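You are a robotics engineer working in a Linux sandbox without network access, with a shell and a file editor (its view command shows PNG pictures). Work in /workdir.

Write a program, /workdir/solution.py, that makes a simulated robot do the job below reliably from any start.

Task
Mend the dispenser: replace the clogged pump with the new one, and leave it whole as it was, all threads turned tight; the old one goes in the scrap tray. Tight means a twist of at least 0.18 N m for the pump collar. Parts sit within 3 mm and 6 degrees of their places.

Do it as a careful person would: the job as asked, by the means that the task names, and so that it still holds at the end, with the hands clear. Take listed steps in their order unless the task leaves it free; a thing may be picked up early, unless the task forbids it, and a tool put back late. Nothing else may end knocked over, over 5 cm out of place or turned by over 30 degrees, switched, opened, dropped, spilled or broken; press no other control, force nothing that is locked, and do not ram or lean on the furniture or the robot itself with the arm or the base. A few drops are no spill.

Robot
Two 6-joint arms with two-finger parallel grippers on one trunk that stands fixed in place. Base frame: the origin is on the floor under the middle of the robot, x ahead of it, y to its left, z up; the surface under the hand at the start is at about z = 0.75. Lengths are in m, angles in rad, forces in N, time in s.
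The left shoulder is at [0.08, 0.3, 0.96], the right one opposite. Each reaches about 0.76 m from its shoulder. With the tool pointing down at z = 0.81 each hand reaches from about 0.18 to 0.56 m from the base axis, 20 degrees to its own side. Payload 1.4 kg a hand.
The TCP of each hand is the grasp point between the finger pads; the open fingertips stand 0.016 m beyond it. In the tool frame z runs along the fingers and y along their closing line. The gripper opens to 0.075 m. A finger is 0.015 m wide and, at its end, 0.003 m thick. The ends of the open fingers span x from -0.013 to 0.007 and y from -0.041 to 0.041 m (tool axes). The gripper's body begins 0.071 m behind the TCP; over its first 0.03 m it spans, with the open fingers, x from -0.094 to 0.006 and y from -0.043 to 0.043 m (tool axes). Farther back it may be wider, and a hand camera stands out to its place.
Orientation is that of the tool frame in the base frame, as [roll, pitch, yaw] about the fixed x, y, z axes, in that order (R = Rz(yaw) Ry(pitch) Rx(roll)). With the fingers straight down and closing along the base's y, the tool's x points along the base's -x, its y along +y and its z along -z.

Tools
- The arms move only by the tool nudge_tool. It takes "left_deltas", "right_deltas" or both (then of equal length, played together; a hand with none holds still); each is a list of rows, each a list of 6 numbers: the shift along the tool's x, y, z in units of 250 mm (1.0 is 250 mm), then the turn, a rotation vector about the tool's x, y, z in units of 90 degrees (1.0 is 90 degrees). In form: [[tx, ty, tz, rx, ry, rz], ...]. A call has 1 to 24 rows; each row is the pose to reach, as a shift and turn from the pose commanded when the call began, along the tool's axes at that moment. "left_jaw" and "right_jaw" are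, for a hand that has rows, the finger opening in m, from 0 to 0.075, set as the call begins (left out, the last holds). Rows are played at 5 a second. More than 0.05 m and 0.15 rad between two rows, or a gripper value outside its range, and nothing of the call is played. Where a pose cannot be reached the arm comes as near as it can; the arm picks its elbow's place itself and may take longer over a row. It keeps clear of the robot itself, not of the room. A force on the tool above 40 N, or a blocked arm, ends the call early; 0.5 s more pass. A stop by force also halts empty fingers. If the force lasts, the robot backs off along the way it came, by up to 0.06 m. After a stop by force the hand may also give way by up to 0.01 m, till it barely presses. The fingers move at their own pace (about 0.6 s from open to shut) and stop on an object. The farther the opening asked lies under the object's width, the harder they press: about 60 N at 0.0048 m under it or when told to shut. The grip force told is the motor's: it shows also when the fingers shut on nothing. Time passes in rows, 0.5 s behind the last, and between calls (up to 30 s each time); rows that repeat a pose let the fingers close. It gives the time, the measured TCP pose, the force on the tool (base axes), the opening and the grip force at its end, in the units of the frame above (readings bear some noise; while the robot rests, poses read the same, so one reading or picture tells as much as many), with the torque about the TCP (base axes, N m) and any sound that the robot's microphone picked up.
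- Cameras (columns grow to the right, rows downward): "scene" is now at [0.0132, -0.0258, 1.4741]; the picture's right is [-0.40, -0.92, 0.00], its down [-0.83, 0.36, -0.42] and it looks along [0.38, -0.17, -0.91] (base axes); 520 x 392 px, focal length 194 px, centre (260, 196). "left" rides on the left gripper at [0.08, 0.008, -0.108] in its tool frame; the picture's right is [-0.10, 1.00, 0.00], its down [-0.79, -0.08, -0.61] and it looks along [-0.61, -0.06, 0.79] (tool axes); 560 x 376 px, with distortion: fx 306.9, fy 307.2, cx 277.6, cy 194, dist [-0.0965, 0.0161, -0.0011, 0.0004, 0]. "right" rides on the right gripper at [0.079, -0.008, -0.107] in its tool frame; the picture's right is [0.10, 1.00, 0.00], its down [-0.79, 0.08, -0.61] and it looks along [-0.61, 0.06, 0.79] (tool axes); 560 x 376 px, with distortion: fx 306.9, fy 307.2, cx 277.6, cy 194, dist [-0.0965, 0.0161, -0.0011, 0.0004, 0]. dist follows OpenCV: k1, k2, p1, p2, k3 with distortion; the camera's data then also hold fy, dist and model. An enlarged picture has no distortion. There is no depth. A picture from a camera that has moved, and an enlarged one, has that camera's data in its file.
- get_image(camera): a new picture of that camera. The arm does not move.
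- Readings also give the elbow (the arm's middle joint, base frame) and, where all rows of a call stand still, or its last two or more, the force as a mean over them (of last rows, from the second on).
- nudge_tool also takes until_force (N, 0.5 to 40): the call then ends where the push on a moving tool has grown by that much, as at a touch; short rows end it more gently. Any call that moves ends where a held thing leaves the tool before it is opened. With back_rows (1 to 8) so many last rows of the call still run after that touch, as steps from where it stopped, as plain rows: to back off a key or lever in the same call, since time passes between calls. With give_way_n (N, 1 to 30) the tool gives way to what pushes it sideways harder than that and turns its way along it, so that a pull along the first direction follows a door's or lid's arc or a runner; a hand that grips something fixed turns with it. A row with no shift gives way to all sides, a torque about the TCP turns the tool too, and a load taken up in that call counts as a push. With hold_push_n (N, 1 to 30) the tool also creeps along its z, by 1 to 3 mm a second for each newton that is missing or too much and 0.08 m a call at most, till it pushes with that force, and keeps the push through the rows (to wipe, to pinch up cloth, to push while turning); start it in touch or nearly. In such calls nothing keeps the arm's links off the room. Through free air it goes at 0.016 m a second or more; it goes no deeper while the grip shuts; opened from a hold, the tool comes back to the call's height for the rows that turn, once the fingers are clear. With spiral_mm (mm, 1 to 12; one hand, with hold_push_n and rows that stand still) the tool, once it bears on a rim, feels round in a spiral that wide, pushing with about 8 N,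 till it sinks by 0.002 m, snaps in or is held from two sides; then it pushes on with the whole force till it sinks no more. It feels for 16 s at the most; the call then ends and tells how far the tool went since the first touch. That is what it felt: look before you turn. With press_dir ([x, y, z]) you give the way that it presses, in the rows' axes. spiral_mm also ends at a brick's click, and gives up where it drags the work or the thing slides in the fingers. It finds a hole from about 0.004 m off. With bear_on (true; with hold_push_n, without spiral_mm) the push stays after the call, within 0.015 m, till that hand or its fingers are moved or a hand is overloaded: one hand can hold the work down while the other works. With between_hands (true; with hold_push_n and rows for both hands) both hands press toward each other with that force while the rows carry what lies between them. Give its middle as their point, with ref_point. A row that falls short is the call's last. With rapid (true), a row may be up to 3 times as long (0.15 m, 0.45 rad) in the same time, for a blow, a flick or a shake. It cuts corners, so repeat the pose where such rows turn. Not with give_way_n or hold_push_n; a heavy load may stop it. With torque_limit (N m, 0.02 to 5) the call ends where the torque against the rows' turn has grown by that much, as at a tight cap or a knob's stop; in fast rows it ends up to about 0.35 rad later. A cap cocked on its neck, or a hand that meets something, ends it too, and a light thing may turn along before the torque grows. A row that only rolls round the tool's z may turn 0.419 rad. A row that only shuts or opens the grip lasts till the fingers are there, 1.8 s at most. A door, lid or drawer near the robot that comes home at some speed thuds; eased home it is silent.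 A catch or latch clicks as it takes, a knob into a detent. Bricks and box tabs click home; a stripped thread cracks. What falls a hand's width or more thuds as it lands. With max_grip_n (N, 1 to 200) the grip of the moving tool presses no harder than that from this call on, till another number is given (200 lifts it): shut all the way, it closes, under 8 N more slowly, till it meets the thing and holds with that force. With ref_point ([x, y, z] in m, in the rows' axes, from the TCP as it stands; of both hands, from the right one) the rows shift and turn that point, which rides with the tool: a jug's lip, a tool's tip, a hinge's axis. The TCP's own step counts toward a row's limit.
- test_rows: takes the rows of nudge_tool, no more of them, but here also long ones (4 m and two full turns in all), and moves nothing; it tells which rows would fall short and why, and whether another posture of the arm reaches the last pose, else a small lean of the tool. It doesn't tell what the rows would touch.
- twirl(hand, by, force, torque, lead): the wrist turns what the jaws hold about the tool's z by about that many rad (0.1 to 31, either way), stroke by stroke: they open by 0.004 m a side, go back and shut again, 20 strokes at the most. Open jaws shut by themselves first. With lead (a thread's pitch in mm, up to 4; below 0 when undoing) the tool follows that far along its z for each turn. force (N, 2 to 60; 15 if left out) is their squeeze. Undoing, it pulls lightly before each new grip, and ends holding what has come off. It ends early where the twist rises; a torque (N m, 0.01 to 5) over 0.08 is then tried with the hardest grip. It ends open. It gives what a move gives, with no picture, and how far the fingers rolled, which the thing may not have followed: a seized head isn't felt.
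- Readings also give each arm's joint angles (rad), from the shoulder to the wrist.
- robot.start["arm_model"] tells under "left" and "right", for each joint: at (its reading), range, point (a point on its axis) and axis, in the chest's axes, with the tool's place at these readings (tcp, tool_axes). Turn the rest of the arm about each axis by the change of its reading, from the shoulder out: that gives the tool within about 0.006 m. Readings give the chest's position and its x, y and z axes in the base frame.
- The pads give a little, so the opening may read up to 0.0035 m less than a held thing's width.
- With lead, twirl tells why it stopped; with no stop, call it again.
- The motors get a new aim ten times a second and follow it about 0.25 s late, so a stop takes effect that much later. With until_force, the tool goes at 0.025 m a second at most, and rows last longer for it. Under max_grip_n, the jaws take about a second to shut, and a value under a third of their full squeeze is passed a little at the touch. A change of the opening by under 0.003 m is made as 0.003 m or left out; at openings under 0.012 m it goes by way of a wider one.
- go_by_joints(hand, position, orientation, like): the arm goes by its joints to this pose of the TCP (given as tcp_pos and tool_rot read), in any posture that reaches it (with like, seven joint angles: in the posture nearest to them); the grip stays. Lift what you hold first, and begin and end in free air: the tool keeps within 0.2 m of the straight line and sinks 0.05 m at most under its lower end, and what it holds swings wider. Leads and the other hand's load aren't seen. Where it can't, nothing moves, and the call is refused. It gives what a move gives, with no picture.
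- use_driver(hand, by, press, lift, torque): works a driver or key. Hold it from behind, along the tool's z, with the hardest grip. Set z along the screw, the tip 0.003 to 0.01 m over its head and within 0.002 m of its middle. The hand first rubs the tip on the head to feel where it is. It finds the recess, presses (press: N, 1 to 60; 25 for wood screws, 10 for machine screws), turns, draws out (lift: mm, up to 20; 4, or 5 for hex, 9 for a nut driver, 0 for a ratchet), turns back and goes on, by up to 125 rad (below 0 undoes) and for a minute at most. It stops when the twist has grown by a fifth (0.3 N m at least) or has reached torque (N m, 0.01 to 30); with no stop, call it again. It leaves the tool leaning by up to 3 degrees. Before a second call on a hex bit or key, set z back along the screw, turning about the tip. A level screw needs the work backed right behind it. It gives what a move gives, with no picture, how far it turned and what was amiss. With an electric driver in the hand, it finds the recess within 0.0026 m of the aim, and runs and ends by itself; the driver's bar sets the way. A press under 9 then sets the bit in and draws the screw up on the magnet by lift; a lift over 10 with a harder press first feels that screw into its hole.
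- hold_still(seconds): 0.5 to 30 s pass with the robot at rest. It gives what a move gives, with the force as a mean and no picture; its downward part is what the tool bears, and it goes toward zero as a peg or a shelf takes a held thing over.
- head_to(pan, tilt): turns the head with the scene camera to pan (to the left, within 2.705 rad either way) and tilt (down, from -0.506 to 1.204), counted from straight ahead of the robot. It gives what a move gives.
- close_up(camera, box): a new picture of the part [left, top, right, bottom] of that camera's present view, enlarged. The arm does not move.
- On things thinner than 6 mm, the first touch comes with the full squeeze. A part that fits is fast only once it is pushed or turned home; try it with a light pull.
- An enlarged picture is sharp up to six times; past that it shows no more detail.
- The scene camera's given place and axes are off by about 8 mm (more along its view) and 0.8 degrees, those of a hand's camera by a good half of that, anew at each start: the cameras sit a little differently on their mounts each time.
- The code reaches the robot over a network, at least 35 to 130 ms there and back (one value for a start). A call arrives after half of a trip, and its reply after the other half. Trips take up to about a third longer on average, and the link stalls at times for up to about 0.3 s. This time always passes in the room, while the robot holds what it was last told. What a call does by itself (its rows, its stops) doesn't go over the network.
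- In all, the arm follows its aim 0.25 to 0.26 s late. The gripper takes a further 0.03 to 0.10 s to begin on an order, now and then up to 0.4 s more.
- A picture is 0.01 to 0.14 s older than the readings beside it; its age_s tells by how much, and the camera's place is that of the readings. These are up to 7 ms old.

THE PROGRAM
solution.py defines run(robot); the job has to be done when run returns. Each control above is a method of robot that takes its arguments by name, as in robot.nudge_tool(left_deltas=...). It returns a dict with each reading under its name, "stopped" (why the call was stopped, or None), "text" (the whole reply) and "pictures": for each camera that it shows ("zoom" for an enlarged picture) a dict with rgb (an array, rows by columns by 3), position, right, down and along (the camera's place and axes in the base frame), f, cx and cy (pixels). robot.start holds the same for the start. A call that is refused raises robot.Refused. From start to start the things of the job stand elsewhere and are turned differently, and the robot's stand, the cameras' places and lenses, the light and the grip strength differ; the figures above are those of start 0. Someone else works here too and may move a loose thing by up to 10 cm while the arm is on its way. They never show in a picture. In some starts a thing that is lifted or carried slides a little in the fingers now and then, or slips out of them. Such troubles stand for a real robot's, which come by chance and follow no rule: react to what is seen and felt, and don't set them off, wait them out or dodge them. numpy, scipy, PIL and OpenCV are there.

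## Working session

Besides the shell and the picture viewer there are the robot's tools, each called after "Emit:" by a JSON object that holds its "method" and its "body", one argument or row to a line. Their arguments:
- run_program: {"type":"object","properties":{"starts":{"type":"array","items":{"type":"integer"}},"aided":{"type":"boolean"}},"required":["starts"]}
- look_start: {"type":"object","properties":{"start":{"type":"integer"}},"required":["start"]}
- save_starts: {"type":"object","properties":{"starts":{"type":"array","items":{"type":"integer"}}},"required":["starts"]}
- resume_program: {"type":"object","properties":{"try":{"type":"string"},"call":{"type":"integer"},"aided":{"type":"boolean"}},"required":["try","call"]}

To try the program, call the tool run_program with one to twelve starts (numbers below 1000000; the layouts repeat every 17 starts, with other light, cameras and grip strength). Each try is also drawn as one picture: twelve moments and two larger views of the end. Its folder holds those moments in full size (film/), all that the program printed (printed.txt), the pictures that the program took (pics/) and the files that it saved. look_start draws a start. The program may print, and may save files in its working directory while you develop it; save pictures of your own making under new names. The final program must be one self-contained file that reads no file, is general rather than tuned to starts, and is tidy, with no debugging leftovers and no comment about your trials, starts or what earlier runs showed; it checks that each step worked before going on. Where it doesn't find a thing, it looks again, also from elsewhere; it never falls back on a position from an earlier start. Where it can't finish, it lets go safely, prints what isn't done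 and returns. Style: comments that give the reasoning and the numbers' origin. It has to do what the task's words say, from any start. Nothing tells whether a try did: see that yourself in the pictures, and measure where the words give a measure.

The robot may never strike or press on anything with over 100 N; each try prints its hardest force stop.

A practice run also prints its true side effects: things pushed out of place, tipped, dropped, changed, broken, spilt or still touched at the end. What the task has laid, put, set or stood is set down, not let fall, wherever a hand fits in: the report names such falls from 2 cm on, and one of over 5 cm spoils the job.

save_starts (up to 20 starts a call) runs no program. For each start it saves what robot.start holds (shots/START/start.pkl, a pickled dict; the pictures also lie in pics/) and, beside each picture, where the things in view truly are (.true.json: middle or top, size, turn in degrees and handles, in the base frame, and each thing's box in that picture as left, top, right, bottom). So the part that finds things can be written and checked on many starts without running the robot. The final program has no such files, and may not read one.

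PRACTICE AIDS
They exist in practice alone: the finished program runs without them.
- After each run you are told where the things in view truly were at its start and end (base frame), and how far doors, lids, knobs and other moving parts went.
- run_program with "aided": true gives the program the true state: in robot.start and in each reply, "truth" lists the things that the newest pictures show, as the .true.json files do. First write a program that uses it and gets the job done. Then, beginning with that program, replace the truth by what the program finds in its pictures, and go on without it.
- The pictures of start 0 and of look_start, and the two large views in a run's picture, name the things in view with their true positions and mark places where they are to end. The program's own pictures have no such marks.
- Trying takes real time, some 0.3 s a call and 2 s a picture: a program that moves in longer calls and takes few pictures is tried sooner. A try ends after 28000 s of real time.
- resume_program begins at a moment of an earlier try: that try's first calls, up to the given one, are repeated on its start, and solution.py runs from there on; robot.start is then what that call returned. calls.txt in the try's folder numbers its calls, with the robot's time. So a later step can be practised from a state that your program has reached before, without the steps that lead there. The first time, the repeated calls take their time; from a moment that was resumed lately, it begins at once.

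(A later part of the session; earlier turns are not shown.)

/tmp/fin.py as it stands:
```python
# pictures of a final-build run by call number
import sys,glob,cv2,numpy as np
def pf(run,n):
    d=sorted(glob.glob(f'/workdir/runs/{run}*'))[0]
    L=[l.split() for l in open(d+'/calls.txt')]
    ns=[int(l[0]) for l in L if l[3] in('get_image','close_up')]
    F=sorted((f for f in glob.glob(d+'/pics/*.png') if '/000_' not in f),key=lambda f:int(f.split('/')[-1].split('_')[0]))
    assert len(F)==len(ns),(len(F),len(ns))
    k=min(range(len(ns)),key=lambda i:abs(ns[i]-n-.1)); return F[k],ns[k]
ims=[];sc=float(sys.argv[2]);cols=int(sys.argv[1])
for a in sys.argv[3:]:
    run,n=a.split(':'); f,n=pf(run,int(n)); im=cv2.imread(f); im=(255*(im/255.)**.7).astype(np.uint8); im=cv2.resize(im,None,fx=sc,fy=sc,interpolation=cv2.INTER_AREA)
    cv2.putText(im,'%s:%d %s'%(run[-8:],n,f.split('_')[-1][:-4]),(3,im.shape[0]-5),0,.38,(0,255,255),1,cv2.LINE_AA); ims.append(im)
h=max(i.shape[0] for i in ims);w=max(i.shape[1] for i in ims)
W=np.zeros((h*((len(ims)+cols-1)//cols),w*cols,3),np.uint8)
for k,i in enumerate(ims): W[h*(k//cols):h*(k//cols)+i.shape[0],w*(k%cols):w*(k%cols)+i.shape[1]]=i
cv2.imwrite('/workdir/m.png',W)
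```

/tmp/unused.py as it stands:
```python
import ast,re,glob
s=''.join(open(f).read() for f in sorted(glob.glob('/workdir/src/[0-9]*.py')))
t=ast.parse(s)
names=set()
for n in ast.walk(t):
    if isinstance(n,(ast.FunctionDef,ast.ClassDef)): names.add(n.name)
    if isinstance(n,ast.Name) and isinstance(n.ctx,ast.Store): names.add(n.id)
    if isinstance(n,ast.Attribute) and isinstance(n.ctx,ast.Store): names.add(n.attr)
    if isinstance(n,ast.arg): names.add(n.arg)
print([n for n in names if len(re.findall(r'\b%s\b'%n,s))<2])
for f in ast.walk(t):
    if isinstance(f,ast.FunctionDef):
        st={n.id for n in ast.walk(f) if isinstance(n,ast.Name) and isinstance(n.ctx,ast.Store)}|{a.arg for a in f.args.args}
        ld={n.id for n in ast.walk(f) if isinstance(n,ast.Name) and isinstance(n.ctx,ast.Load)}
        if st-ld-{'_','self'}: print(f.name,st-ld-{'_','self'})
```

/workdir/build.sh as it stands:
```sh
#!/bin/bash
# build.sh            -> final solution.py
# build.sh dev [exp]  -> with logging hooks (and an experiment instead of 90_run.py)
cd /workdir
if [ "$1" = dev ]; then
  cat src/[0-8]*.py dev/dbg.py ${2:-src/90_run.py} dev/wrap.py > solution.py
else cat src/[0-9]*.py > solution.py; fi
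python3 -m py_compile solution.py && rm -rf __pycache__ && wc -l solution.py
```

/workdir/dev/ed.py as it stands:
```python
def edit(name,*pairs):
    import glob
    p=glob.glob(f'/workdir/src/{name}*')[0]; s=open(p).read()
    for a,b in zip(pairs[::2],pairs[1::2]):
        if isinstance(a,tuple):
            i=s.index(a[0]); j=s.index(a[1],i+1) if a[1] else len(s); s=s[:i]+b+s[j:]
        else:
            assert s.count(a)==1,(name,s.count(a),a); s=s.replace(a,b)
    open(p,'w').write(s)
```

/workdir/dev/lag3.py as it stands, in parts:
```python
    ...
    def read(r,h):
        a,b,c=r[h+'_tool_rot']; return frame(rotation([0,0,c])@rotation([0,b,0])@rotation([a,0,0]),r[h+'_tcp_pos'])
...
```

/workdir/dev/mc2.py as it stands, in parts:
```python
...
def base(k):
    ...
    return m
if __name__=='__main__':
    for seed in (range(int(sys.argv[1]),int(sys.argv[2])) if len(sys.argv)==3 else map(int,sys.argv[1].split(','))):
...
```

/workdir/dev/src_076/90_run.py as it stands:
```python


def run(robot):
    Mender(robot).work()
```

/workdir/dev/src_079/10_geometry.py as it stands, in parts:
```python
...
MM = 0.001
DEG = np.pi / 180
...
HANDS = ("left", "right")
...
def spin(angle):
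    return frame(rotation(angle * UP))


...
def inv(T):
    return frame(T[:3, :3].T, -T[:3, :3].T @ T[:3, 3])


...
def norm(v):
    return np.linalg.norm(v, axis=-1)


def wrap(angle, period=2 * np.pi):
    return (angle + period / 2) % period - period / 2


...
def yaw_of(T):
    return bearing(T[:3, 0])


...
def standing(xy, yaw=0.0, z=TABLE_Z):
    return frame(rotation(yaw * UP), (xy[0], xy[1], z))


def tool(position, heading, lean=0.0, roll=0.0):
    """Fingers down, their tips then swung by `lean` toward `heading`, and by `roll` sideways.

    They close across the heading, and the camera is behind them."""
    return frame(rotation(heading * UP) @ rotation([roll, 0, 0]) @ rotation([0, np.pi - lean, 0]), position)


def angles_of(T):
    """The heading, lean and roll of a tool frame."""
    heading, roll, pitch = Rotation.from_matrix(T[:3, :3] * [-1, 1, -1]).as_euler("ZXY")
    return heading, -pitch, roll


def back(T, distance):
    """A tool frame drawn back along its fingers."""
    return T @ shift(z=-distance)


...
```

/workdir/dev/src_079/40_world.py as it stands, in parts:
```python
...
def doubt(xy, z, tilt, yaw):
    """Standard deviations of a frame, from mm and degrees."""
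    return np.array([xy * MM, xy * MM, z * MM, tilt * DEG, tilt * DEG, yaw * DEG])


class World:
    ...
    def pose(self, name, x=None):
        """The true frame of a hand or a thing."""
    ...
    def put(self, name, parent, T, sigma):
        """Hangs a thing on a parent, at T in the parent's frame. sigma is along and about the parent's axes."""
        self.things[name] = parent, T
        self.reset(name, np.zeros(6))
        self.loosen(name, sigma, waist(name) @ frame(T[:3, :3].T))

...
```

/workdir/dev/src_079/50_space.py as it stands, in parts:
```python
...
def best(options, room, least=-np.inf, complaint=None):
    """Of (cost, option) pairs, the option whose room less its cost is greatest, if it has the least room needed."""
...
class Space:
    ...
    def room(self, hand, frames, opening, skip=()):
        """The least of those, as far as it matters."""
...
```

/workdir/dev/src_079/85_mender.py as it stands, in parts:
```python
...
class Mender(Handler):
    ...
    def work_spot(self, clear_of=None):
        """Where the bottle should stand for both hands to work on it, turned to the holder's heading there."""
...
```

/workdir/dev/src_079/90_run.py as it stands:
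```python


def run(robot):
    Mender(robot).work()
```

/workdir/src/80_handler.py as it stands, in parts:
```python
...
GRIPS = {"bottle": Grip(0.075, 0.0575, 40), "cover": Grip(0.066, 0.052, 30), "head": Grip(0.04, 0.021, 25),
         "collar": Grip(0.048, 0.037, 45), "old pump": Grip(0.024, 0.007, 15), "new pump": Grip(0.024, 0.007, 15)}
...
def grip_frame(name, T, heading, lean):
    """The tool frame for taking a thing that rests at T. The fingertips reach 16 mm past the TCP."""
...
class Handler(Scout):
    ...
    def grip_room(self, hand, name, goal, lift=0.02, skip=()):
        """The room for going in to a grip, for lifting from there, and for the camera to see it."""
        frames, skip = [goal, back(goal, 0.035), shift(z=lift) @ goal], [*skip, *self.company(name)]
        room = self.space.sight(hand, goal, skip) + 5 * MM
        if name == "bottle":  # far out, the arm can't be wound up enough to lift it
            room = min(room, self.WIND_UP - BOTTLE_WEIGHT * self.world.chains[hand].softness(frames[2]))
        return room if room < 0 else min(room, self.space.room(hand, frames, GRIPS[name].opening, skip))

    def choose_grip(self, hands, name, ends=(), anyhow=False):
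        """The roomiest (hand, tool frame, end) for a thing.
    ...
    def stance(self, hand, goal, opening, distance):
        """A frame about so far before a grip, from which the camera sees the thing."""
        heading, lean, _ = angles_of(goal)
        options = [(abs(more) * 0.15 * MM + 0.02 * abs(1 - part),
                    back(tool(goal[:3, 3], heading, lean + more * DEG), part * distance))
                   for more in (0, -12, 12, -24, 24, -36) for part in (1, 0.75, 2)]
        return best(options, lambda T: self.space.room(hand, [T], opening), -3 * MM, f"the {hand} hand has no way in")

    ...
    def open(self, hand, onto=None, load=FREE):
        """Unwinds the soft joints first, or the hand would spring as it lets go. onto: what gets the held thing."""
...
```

View /workdir/runs/079_start183/film.png

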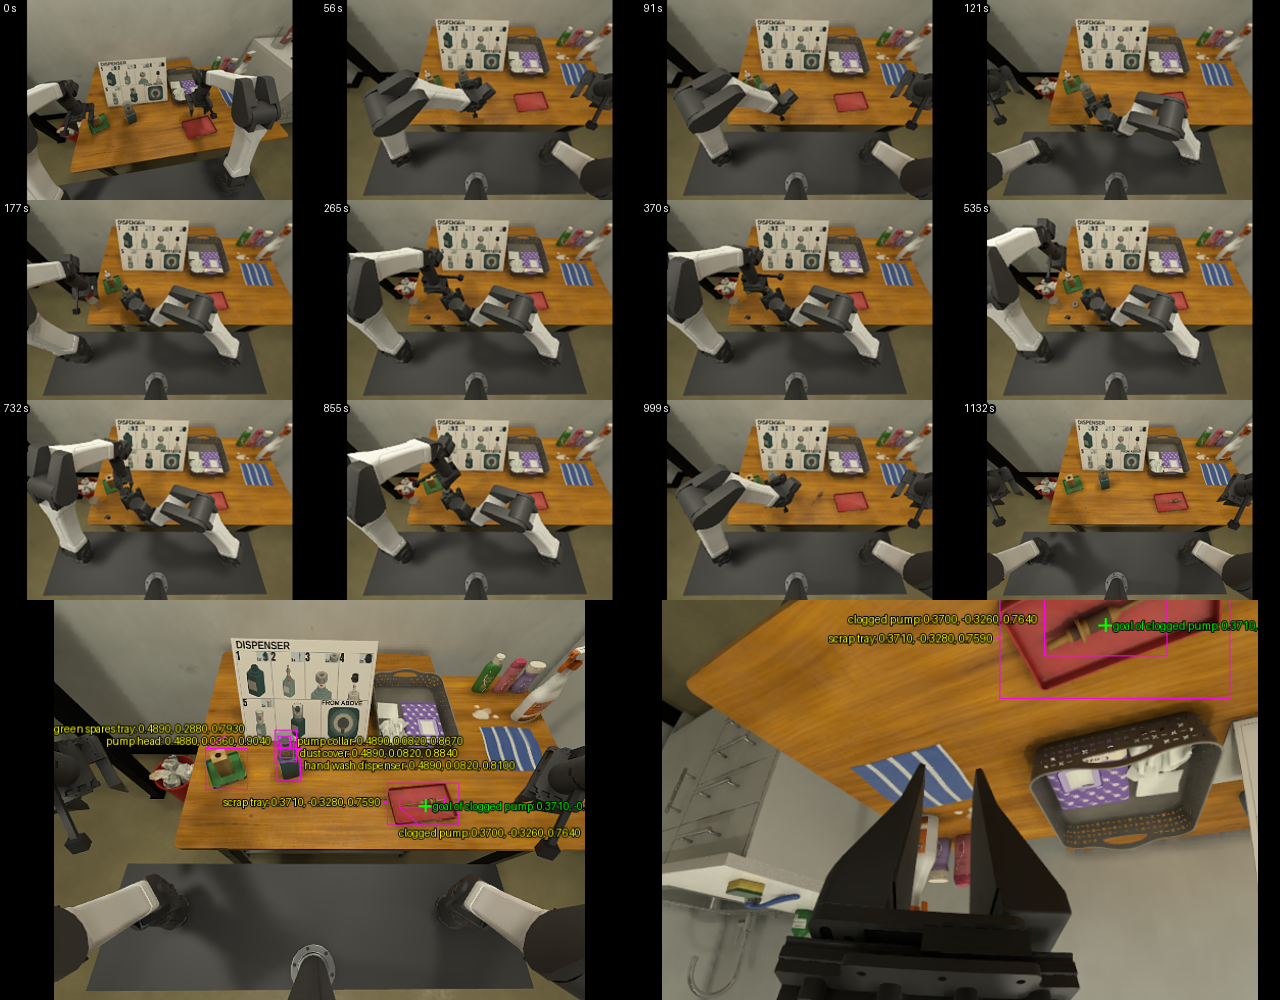

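```bash
cd /workdir/dev; cat > /tmp/why.py <<'E'
import sys
sys.argv=['x']
src=open('/workdir/dev/mc2.py').read().split("if __name__")[0]
exec(src)
m=base(3); w=m.world; T0=w.pose('bottle'); print(T0[:3,3],yaw_of(T0)/DEG)
for dx,dy,da in ((0,0,0),(.015,-.01,0),(-.015,.01,0),(0,-.02,4),(0,.0,-5)):
    T=standing((.434+dx,-.132+dy),(17+da)*DEG); w.put('bottle',None,T,doubt(1,1,.1,1))
    spot=m.work_spot(); print('d',dx,dy,da,'spot',spot[:2,3].round(3),round(yaw_of(spot)/DEG))
    for hand in HANDS:
        for k in range(4):
            h=yaw_of(T)+k*np.pi/2
            r=[round(m.grip_room(hand,'bottle',grip_frame('bottle',T,h,l*DEG))/MM) for l in (76,67,58,-30,-24)]
            if max(r)>-10: print('  ',hand,round(wrap(h)/DEG),r)
    hand,goal,end=m.choose_grip(HANDS,'bottle',[(0, spot @ spin(k * np.pi / 2)) for k in range(4)])
    print('  ->',hand,(np.array(angles_of(goal))/DEG).round(),(np.array(angles_of(end@inv(T)@goal))/DEG).round())
    try: m.stance(hand,goal,.075,.1)
    except Trouble as e: print('  ',e)
E
OMP_NUM_THREADS=1 python3 /tmp/why.py
```

```text
[ 0.43065163 -0.13470823  0.75000462] 16.749756051428864
d 0 0 0 spot [0.37 0.16] 35
   left 17 [17, 25, 13, -176, -169]
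   left -73 [13, 15, 17, -237, -224]
   right 17 [-29, 19, 25, -194, -172]
   right 107 [-72, -25, -8, 19, 25]
   right -73 [-226, -95, -50, 25, 25]
  -> left [17. 67.  0.] [35. 67.  0.]
d 0.015 -0.01 0 spot [0.37 0.16] 35
   left 17 [17, 5, -22, -192, -186]
   left -73 [11, 13, 16, -251, -239]
   right 17 [-18, 22, 25, -188, -166]
   right 107 [-67, -37, -16, 19, 25]
   right -73 [-212, -85, -41, 25, 25]
  -> right [17. 67.  0.] [35. 67.  0.]
d -0.015 0.01 0 spot [0.37 0.16] 35
   left 17 [16, 25, 25, -162, -154]
   left -163 [-195, -207, -195, 20, 11]
   left -73 [14, 16, 19, -225, -210]
   right 17 [-10, 16, 25, -193, -156]
   right 107 [-82, -12, -3, 18, 25]
   right -73 [-241, -105, -60, 25, 25]
  -> left [17. 67.  0.] [35. 67.  0.]
d 0 -0.02 4 spot [0.37 0.16] 35
   left -69 [9, 12, 15, -253, -241]
   right 21 [-19, 14, 25, -199, -177]
   right 111 [-91, -63, -511, 25, 25]
   right -69 [-98, -63, -30, 25, 25]
  -> right [21. 58.  0.] [35. 58.  0.]
d 0 0.0 -5 spot [0.37 0.16] 35
   left 12 [21, 24, 25, -185, -178]
   left -168 [-232, -229, -213, 10, 8]
   left -78 [15, 16, 19, -232, -220]
   right 12 [-13, 22, 25, -193, -171]
   right 102 [-52, -23, 8, 8, 16]
   right -78 [-214, -185, -77, 25, 25]
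  -> left [12. 67.  0.] [35. 67.  0.]
```

```bash
cd /workdir/dev; cat > /tmp/why.py <<'E'
import sys
sys.argv=['x']
src=open('/workdir/dev/mc2.py').read().split("if __name__")[0]
exec(src)
m=base(3); w=m.world; r=np.random.default_rng(0)
spot=standing((.37,.16),35*DEG)
for k in range(25):
    dx,dy,da=r.normal(size=3)*[.008,.008,2]
    T=standing((.434+dx,-.132+dy),(17+da)*DEG); w.put('bottle',None,T,doubt(1,1,.1,1))
    hand,goal,end=m.choose_grip(HANDS,'bottle',[(0, spot @ spin(k * np.pi / 2)) for k in range(4)])
    try: S=m.stance(hand,goal,.075,.1); s=(round(norm((S-goal)[:3,3]),3),(np.array(angles_of(S))/DEG).round(),round(m.space.room(hand,[S],.075)/MM))
    except Trouble as e: s=e
    print(round(dx,3),round(dy,3),round(da,1),hand,(np.array(angles_of(goal))/DEG).round(),round(m.grip_room(hand,'bottle',goal)/MM),s)
E
OMP_NUM_THREADS=1 python3 /tmp/why.py; grep -h "no way in" ../runs/0[4-7]*/printed.txt | sort | uniq -c; grep -l "no way in" ../runs/0[4-7]*/printed.txt
```

```text
0.001 -0.001 1.3 right [18. 67.  0.] 19 (np.float64(0.1), array([18., 55.,  0.]), 25)
0.001 -0.004 0.7 right [18. 67.  0.] 18 (np.float64(0.1), array([18., 55., -0.]), 25)
0.01 0.008 -1.4 left [16. 67.  0.] 25 (np.float64(0.1), array([16., 67.,  0.]), 22)
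-0.01 -0.005 0.1 right [17. 58.  0.] 25 (np.float64(0.1), array([17., 46.,  0.]), 25)
-0.019 -0.002 -2.5 left [15. 67.  0.] 25 (np.float64(0.075), array([15., 55.,  0.]), 17)
-0.006 -0.004 -0.6 left [16. 67.  0.] 25 (np.float64(0.075), array([16., 67.,  0.]), 4)
0.003 0.008 -0.3 left [17. 67.  0.] 25 (np.float64(0.075), array([17., 67.,  0.]), 24)
0.011 -0.005 0.7 right [18. 67.  0.] 22 (np.float64(0.1), array([18., 55.,  0.]), 25)
0.007 0.001 -1.5 left [16. 67. -0.] 24 (np.float64(0.075), array([16., 67., -0.]), 24)
-0.007 -0.004 0.4 right [17. 58.  0.] 25 (np.float64(0.1), array([17., 46.,  0.]), 25)
-0.008 -0.002 -0.3 left [17. 67.  0.] 25 (np.float64(0.075), array([17., 67.,  0.]), 5)
0.004 0.002 0.7 left [18. 67. -0.] 21 (np.float64(0.075), array([18., 67.,  0.]), -3)
-0.005 -0.001 1.6 right [19. 67.  0.] 16 (np.float64(0.1), array([19., 43.,  0.]), 25)
0.012 -0.01 3.0 right [20. 67.  0.] 21 (np.float64(0.1), array([20., 55.,  0.]), 25)
0.011 0.006 0.5 left [18. 67.  0.] 25 (np.float64(0.075), array([18., 67.,  0.]), 10)
-0.003 0.012 3.9 right [21. 67.  0.] 19 (np.float64(0.1), array([21., 55.,  0.]), 25)
0.014 0.011 0.7 left [18. 67.  0.] 25 (np.float64(0.075), array([18., 67.,  0.]), 16)
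-0.01 -0.0 1.3 right [18. 58.  0.] 25 (np.float64(0.1), array([18., 46.,  0.]), 25)
-0.01 0.003 0.9 left [18. 67.  0.] 24 (np.float64(0.075), array([18., 67.,  0.]), -2)
0.006 -0.009 -1.3 left [16. 67.  0.] 23 (np.float64(0.075), array([16., 67.,  0.]), 2)
-0.003 -0.009 3.5 right [20. 58.  0.] 25 (np.float64(0.1), array([20., 46.,  0.]), 25)
-0.004 0.003 -0.5 left [16. 67.  0.] 25 (np.float64(0.075), array([16., 67.,  0.]), 17)
0.013 0.011 1.3 left [18. 67.  0.] 25 (np.float64(0.075), array([18., 67.,  0.]), 9)
-0.018 0.0 1.4 right [18. 58.  0.] 25 (np.float64(0.1), array([18., 46.,  0.]), 25)
0.008 -0.005 3.6 right [21. 67.  0.] 20 (np.float64(0.1), array([21., 55.,  0.]), 25)
      1 the left hand has no way in; looking again
      1 the right hand has no way in; looking again
../runs/072_start161/printed.txt
../runs/079_start190/printed.txt
```

```bash
cd /workdir; sed -n 585,660p runs/079_start180/calls.txt | awk '{printf "%s:%s ", $1,substr($4,1,3)}'; python3 /tmp/fin.py 4 0.55 079_start180:598 079_start180:601 079_start180:603 079_start180:605 079_start180:608 079_start180:612 079_start180:630 079_start180:634 079_start180:636 079_start180:639 079_start180:642 079_start180:648
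```

```text
585:nud 586:tes 587:nud 588:clo 589:clo 590:clo 591:clo 592:nud 593:clo 594:clo 595:nud 596:clo 597:nud 598:clo 599:nud 600:nud 601:nud 602:nud 603:clo 604:nud 605:nud 606:nud 607:nud 608:nud 609:nud 610:nud 611:tes 612:nud 613:tes 614:nud 615:nud 616:nud 617:nud 618:tes 619:nud 620:tes 621:nud 622:nud 623:nud 624:nud 625:nud 626:hea 627:get 628:clo 629:clo 630:clo 631:clo 632:clo 633:clo 634:nud 635:nud 636:clo 637:nud 638:clo 639:nud 640:clo 641:nud 642:nud 643:nud 644:nud 645:nud 646:nud 647:clo 648:nud 649:nud 650:nud 651:nud 652:nud 653:nud 654:nud 655:get 656:nud 657:clo 658:clo 659:nud 660:clo 
```

View /workdir/m.png

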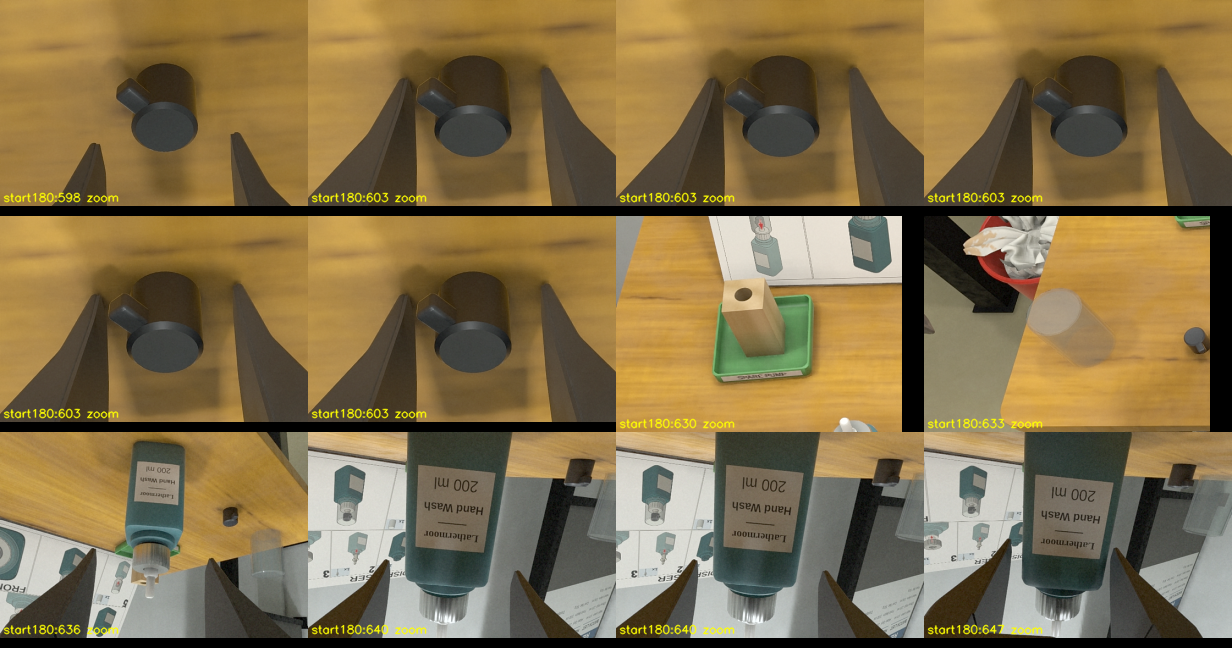

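```bash
cd /workdir/dev; cat > /tmp/e.py <<'E'
from ed import edit
edit('80', '''            room = self.grip_room(hand, name, goal, lift)
            return min(room, self.grip_room(hand, name, end @ inv(T) @ goal)) if ends and room > 0 else room
''', '''            room = self.grip_room(hand, name, goal, lift)
            if ends and room > 0:
                room = min(room, self.grip_room(hand, name, end @ inv(T) @ goal))
            ways_in = (self.space.room(hand, [F], GRIPS[name].opening) >= -3 * MM for _, F in stances(goal, 0.1))
            return room if room < 0 or any(ways_in) else -np.inf
''')
edit('80', '''        """A frame about so far before a grip, from which the camera sees the thing."""
        heading, lean, _ = angles_of(goal)
        options = [(abs(more) * 0.15 * MM + 0.02 * abs(1 - part),
                    back(tool(goal[:3, 3], heading, lean + more * DEG), part * distance))
                   for more in (0, -12, 12, -24, 24, -36) for part in (1, 0.75, 2)]
        return best(options, lambda T: self.space.room(hand, [T], opening), -3 * MM, f"the {hand} hand has no way in")
''', '''        return best(stances(goal, distance), lambda T: self.space.room(hand, [T], opening), -3 * MM,
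                    f"the {hand} hand has no way in")
''')
edit('80', '''class Handler(Scout):
''', '''def stances(goal, distance):
    """(cost, frame) of places about so far before a grip, from which the camera sees the thing."""
    heading, lean, _ = angles_of(goal)
    return [(abs(more) * 0.15 * MM + 0.02 * abs(1 - part),
             back(tool(goal[:3, 3], heading, lean + more * DEG), part * distance))
            for more in (0, -12, 12, -24, 24, -36) for part in (1, 0.75, 2)]


class Handler(Scout):
''')
E
PYTHONPATH=. python3 /tmp/e.py; cd ..; awk 'length>120 {print FILENAME": "FNR}' src/*.py; cd dev; (OMP_NUM_THREADS=1 timeout 560 python3 mc2.py 122 133 > /tmp/mcA.txt &  OMP_NUM_THREADS=1 timeout 560 python3 mc2.py 133 144 > /tmp/mcB.txt; wait); cat /tmp/mcA.txt /tmp/mcB.txt | grep -v "^seed\| s$" | sort | uniq -c
```

```text
     18 the dispenser is mended
```

```bash
cd /workdir; ./build.sh; python3 /tmp/unused.py; cp -r src dev/src_080; cp solution.py dev/final_080.py; cd dev; (OMP_NUM_THREADS=1 nohup nice -n 19 timeout 2200 python3 mc2.py 144 200 > /tmp/mcC.txt 2>&1 &)
```

```text
2438 solution.py
[]
```

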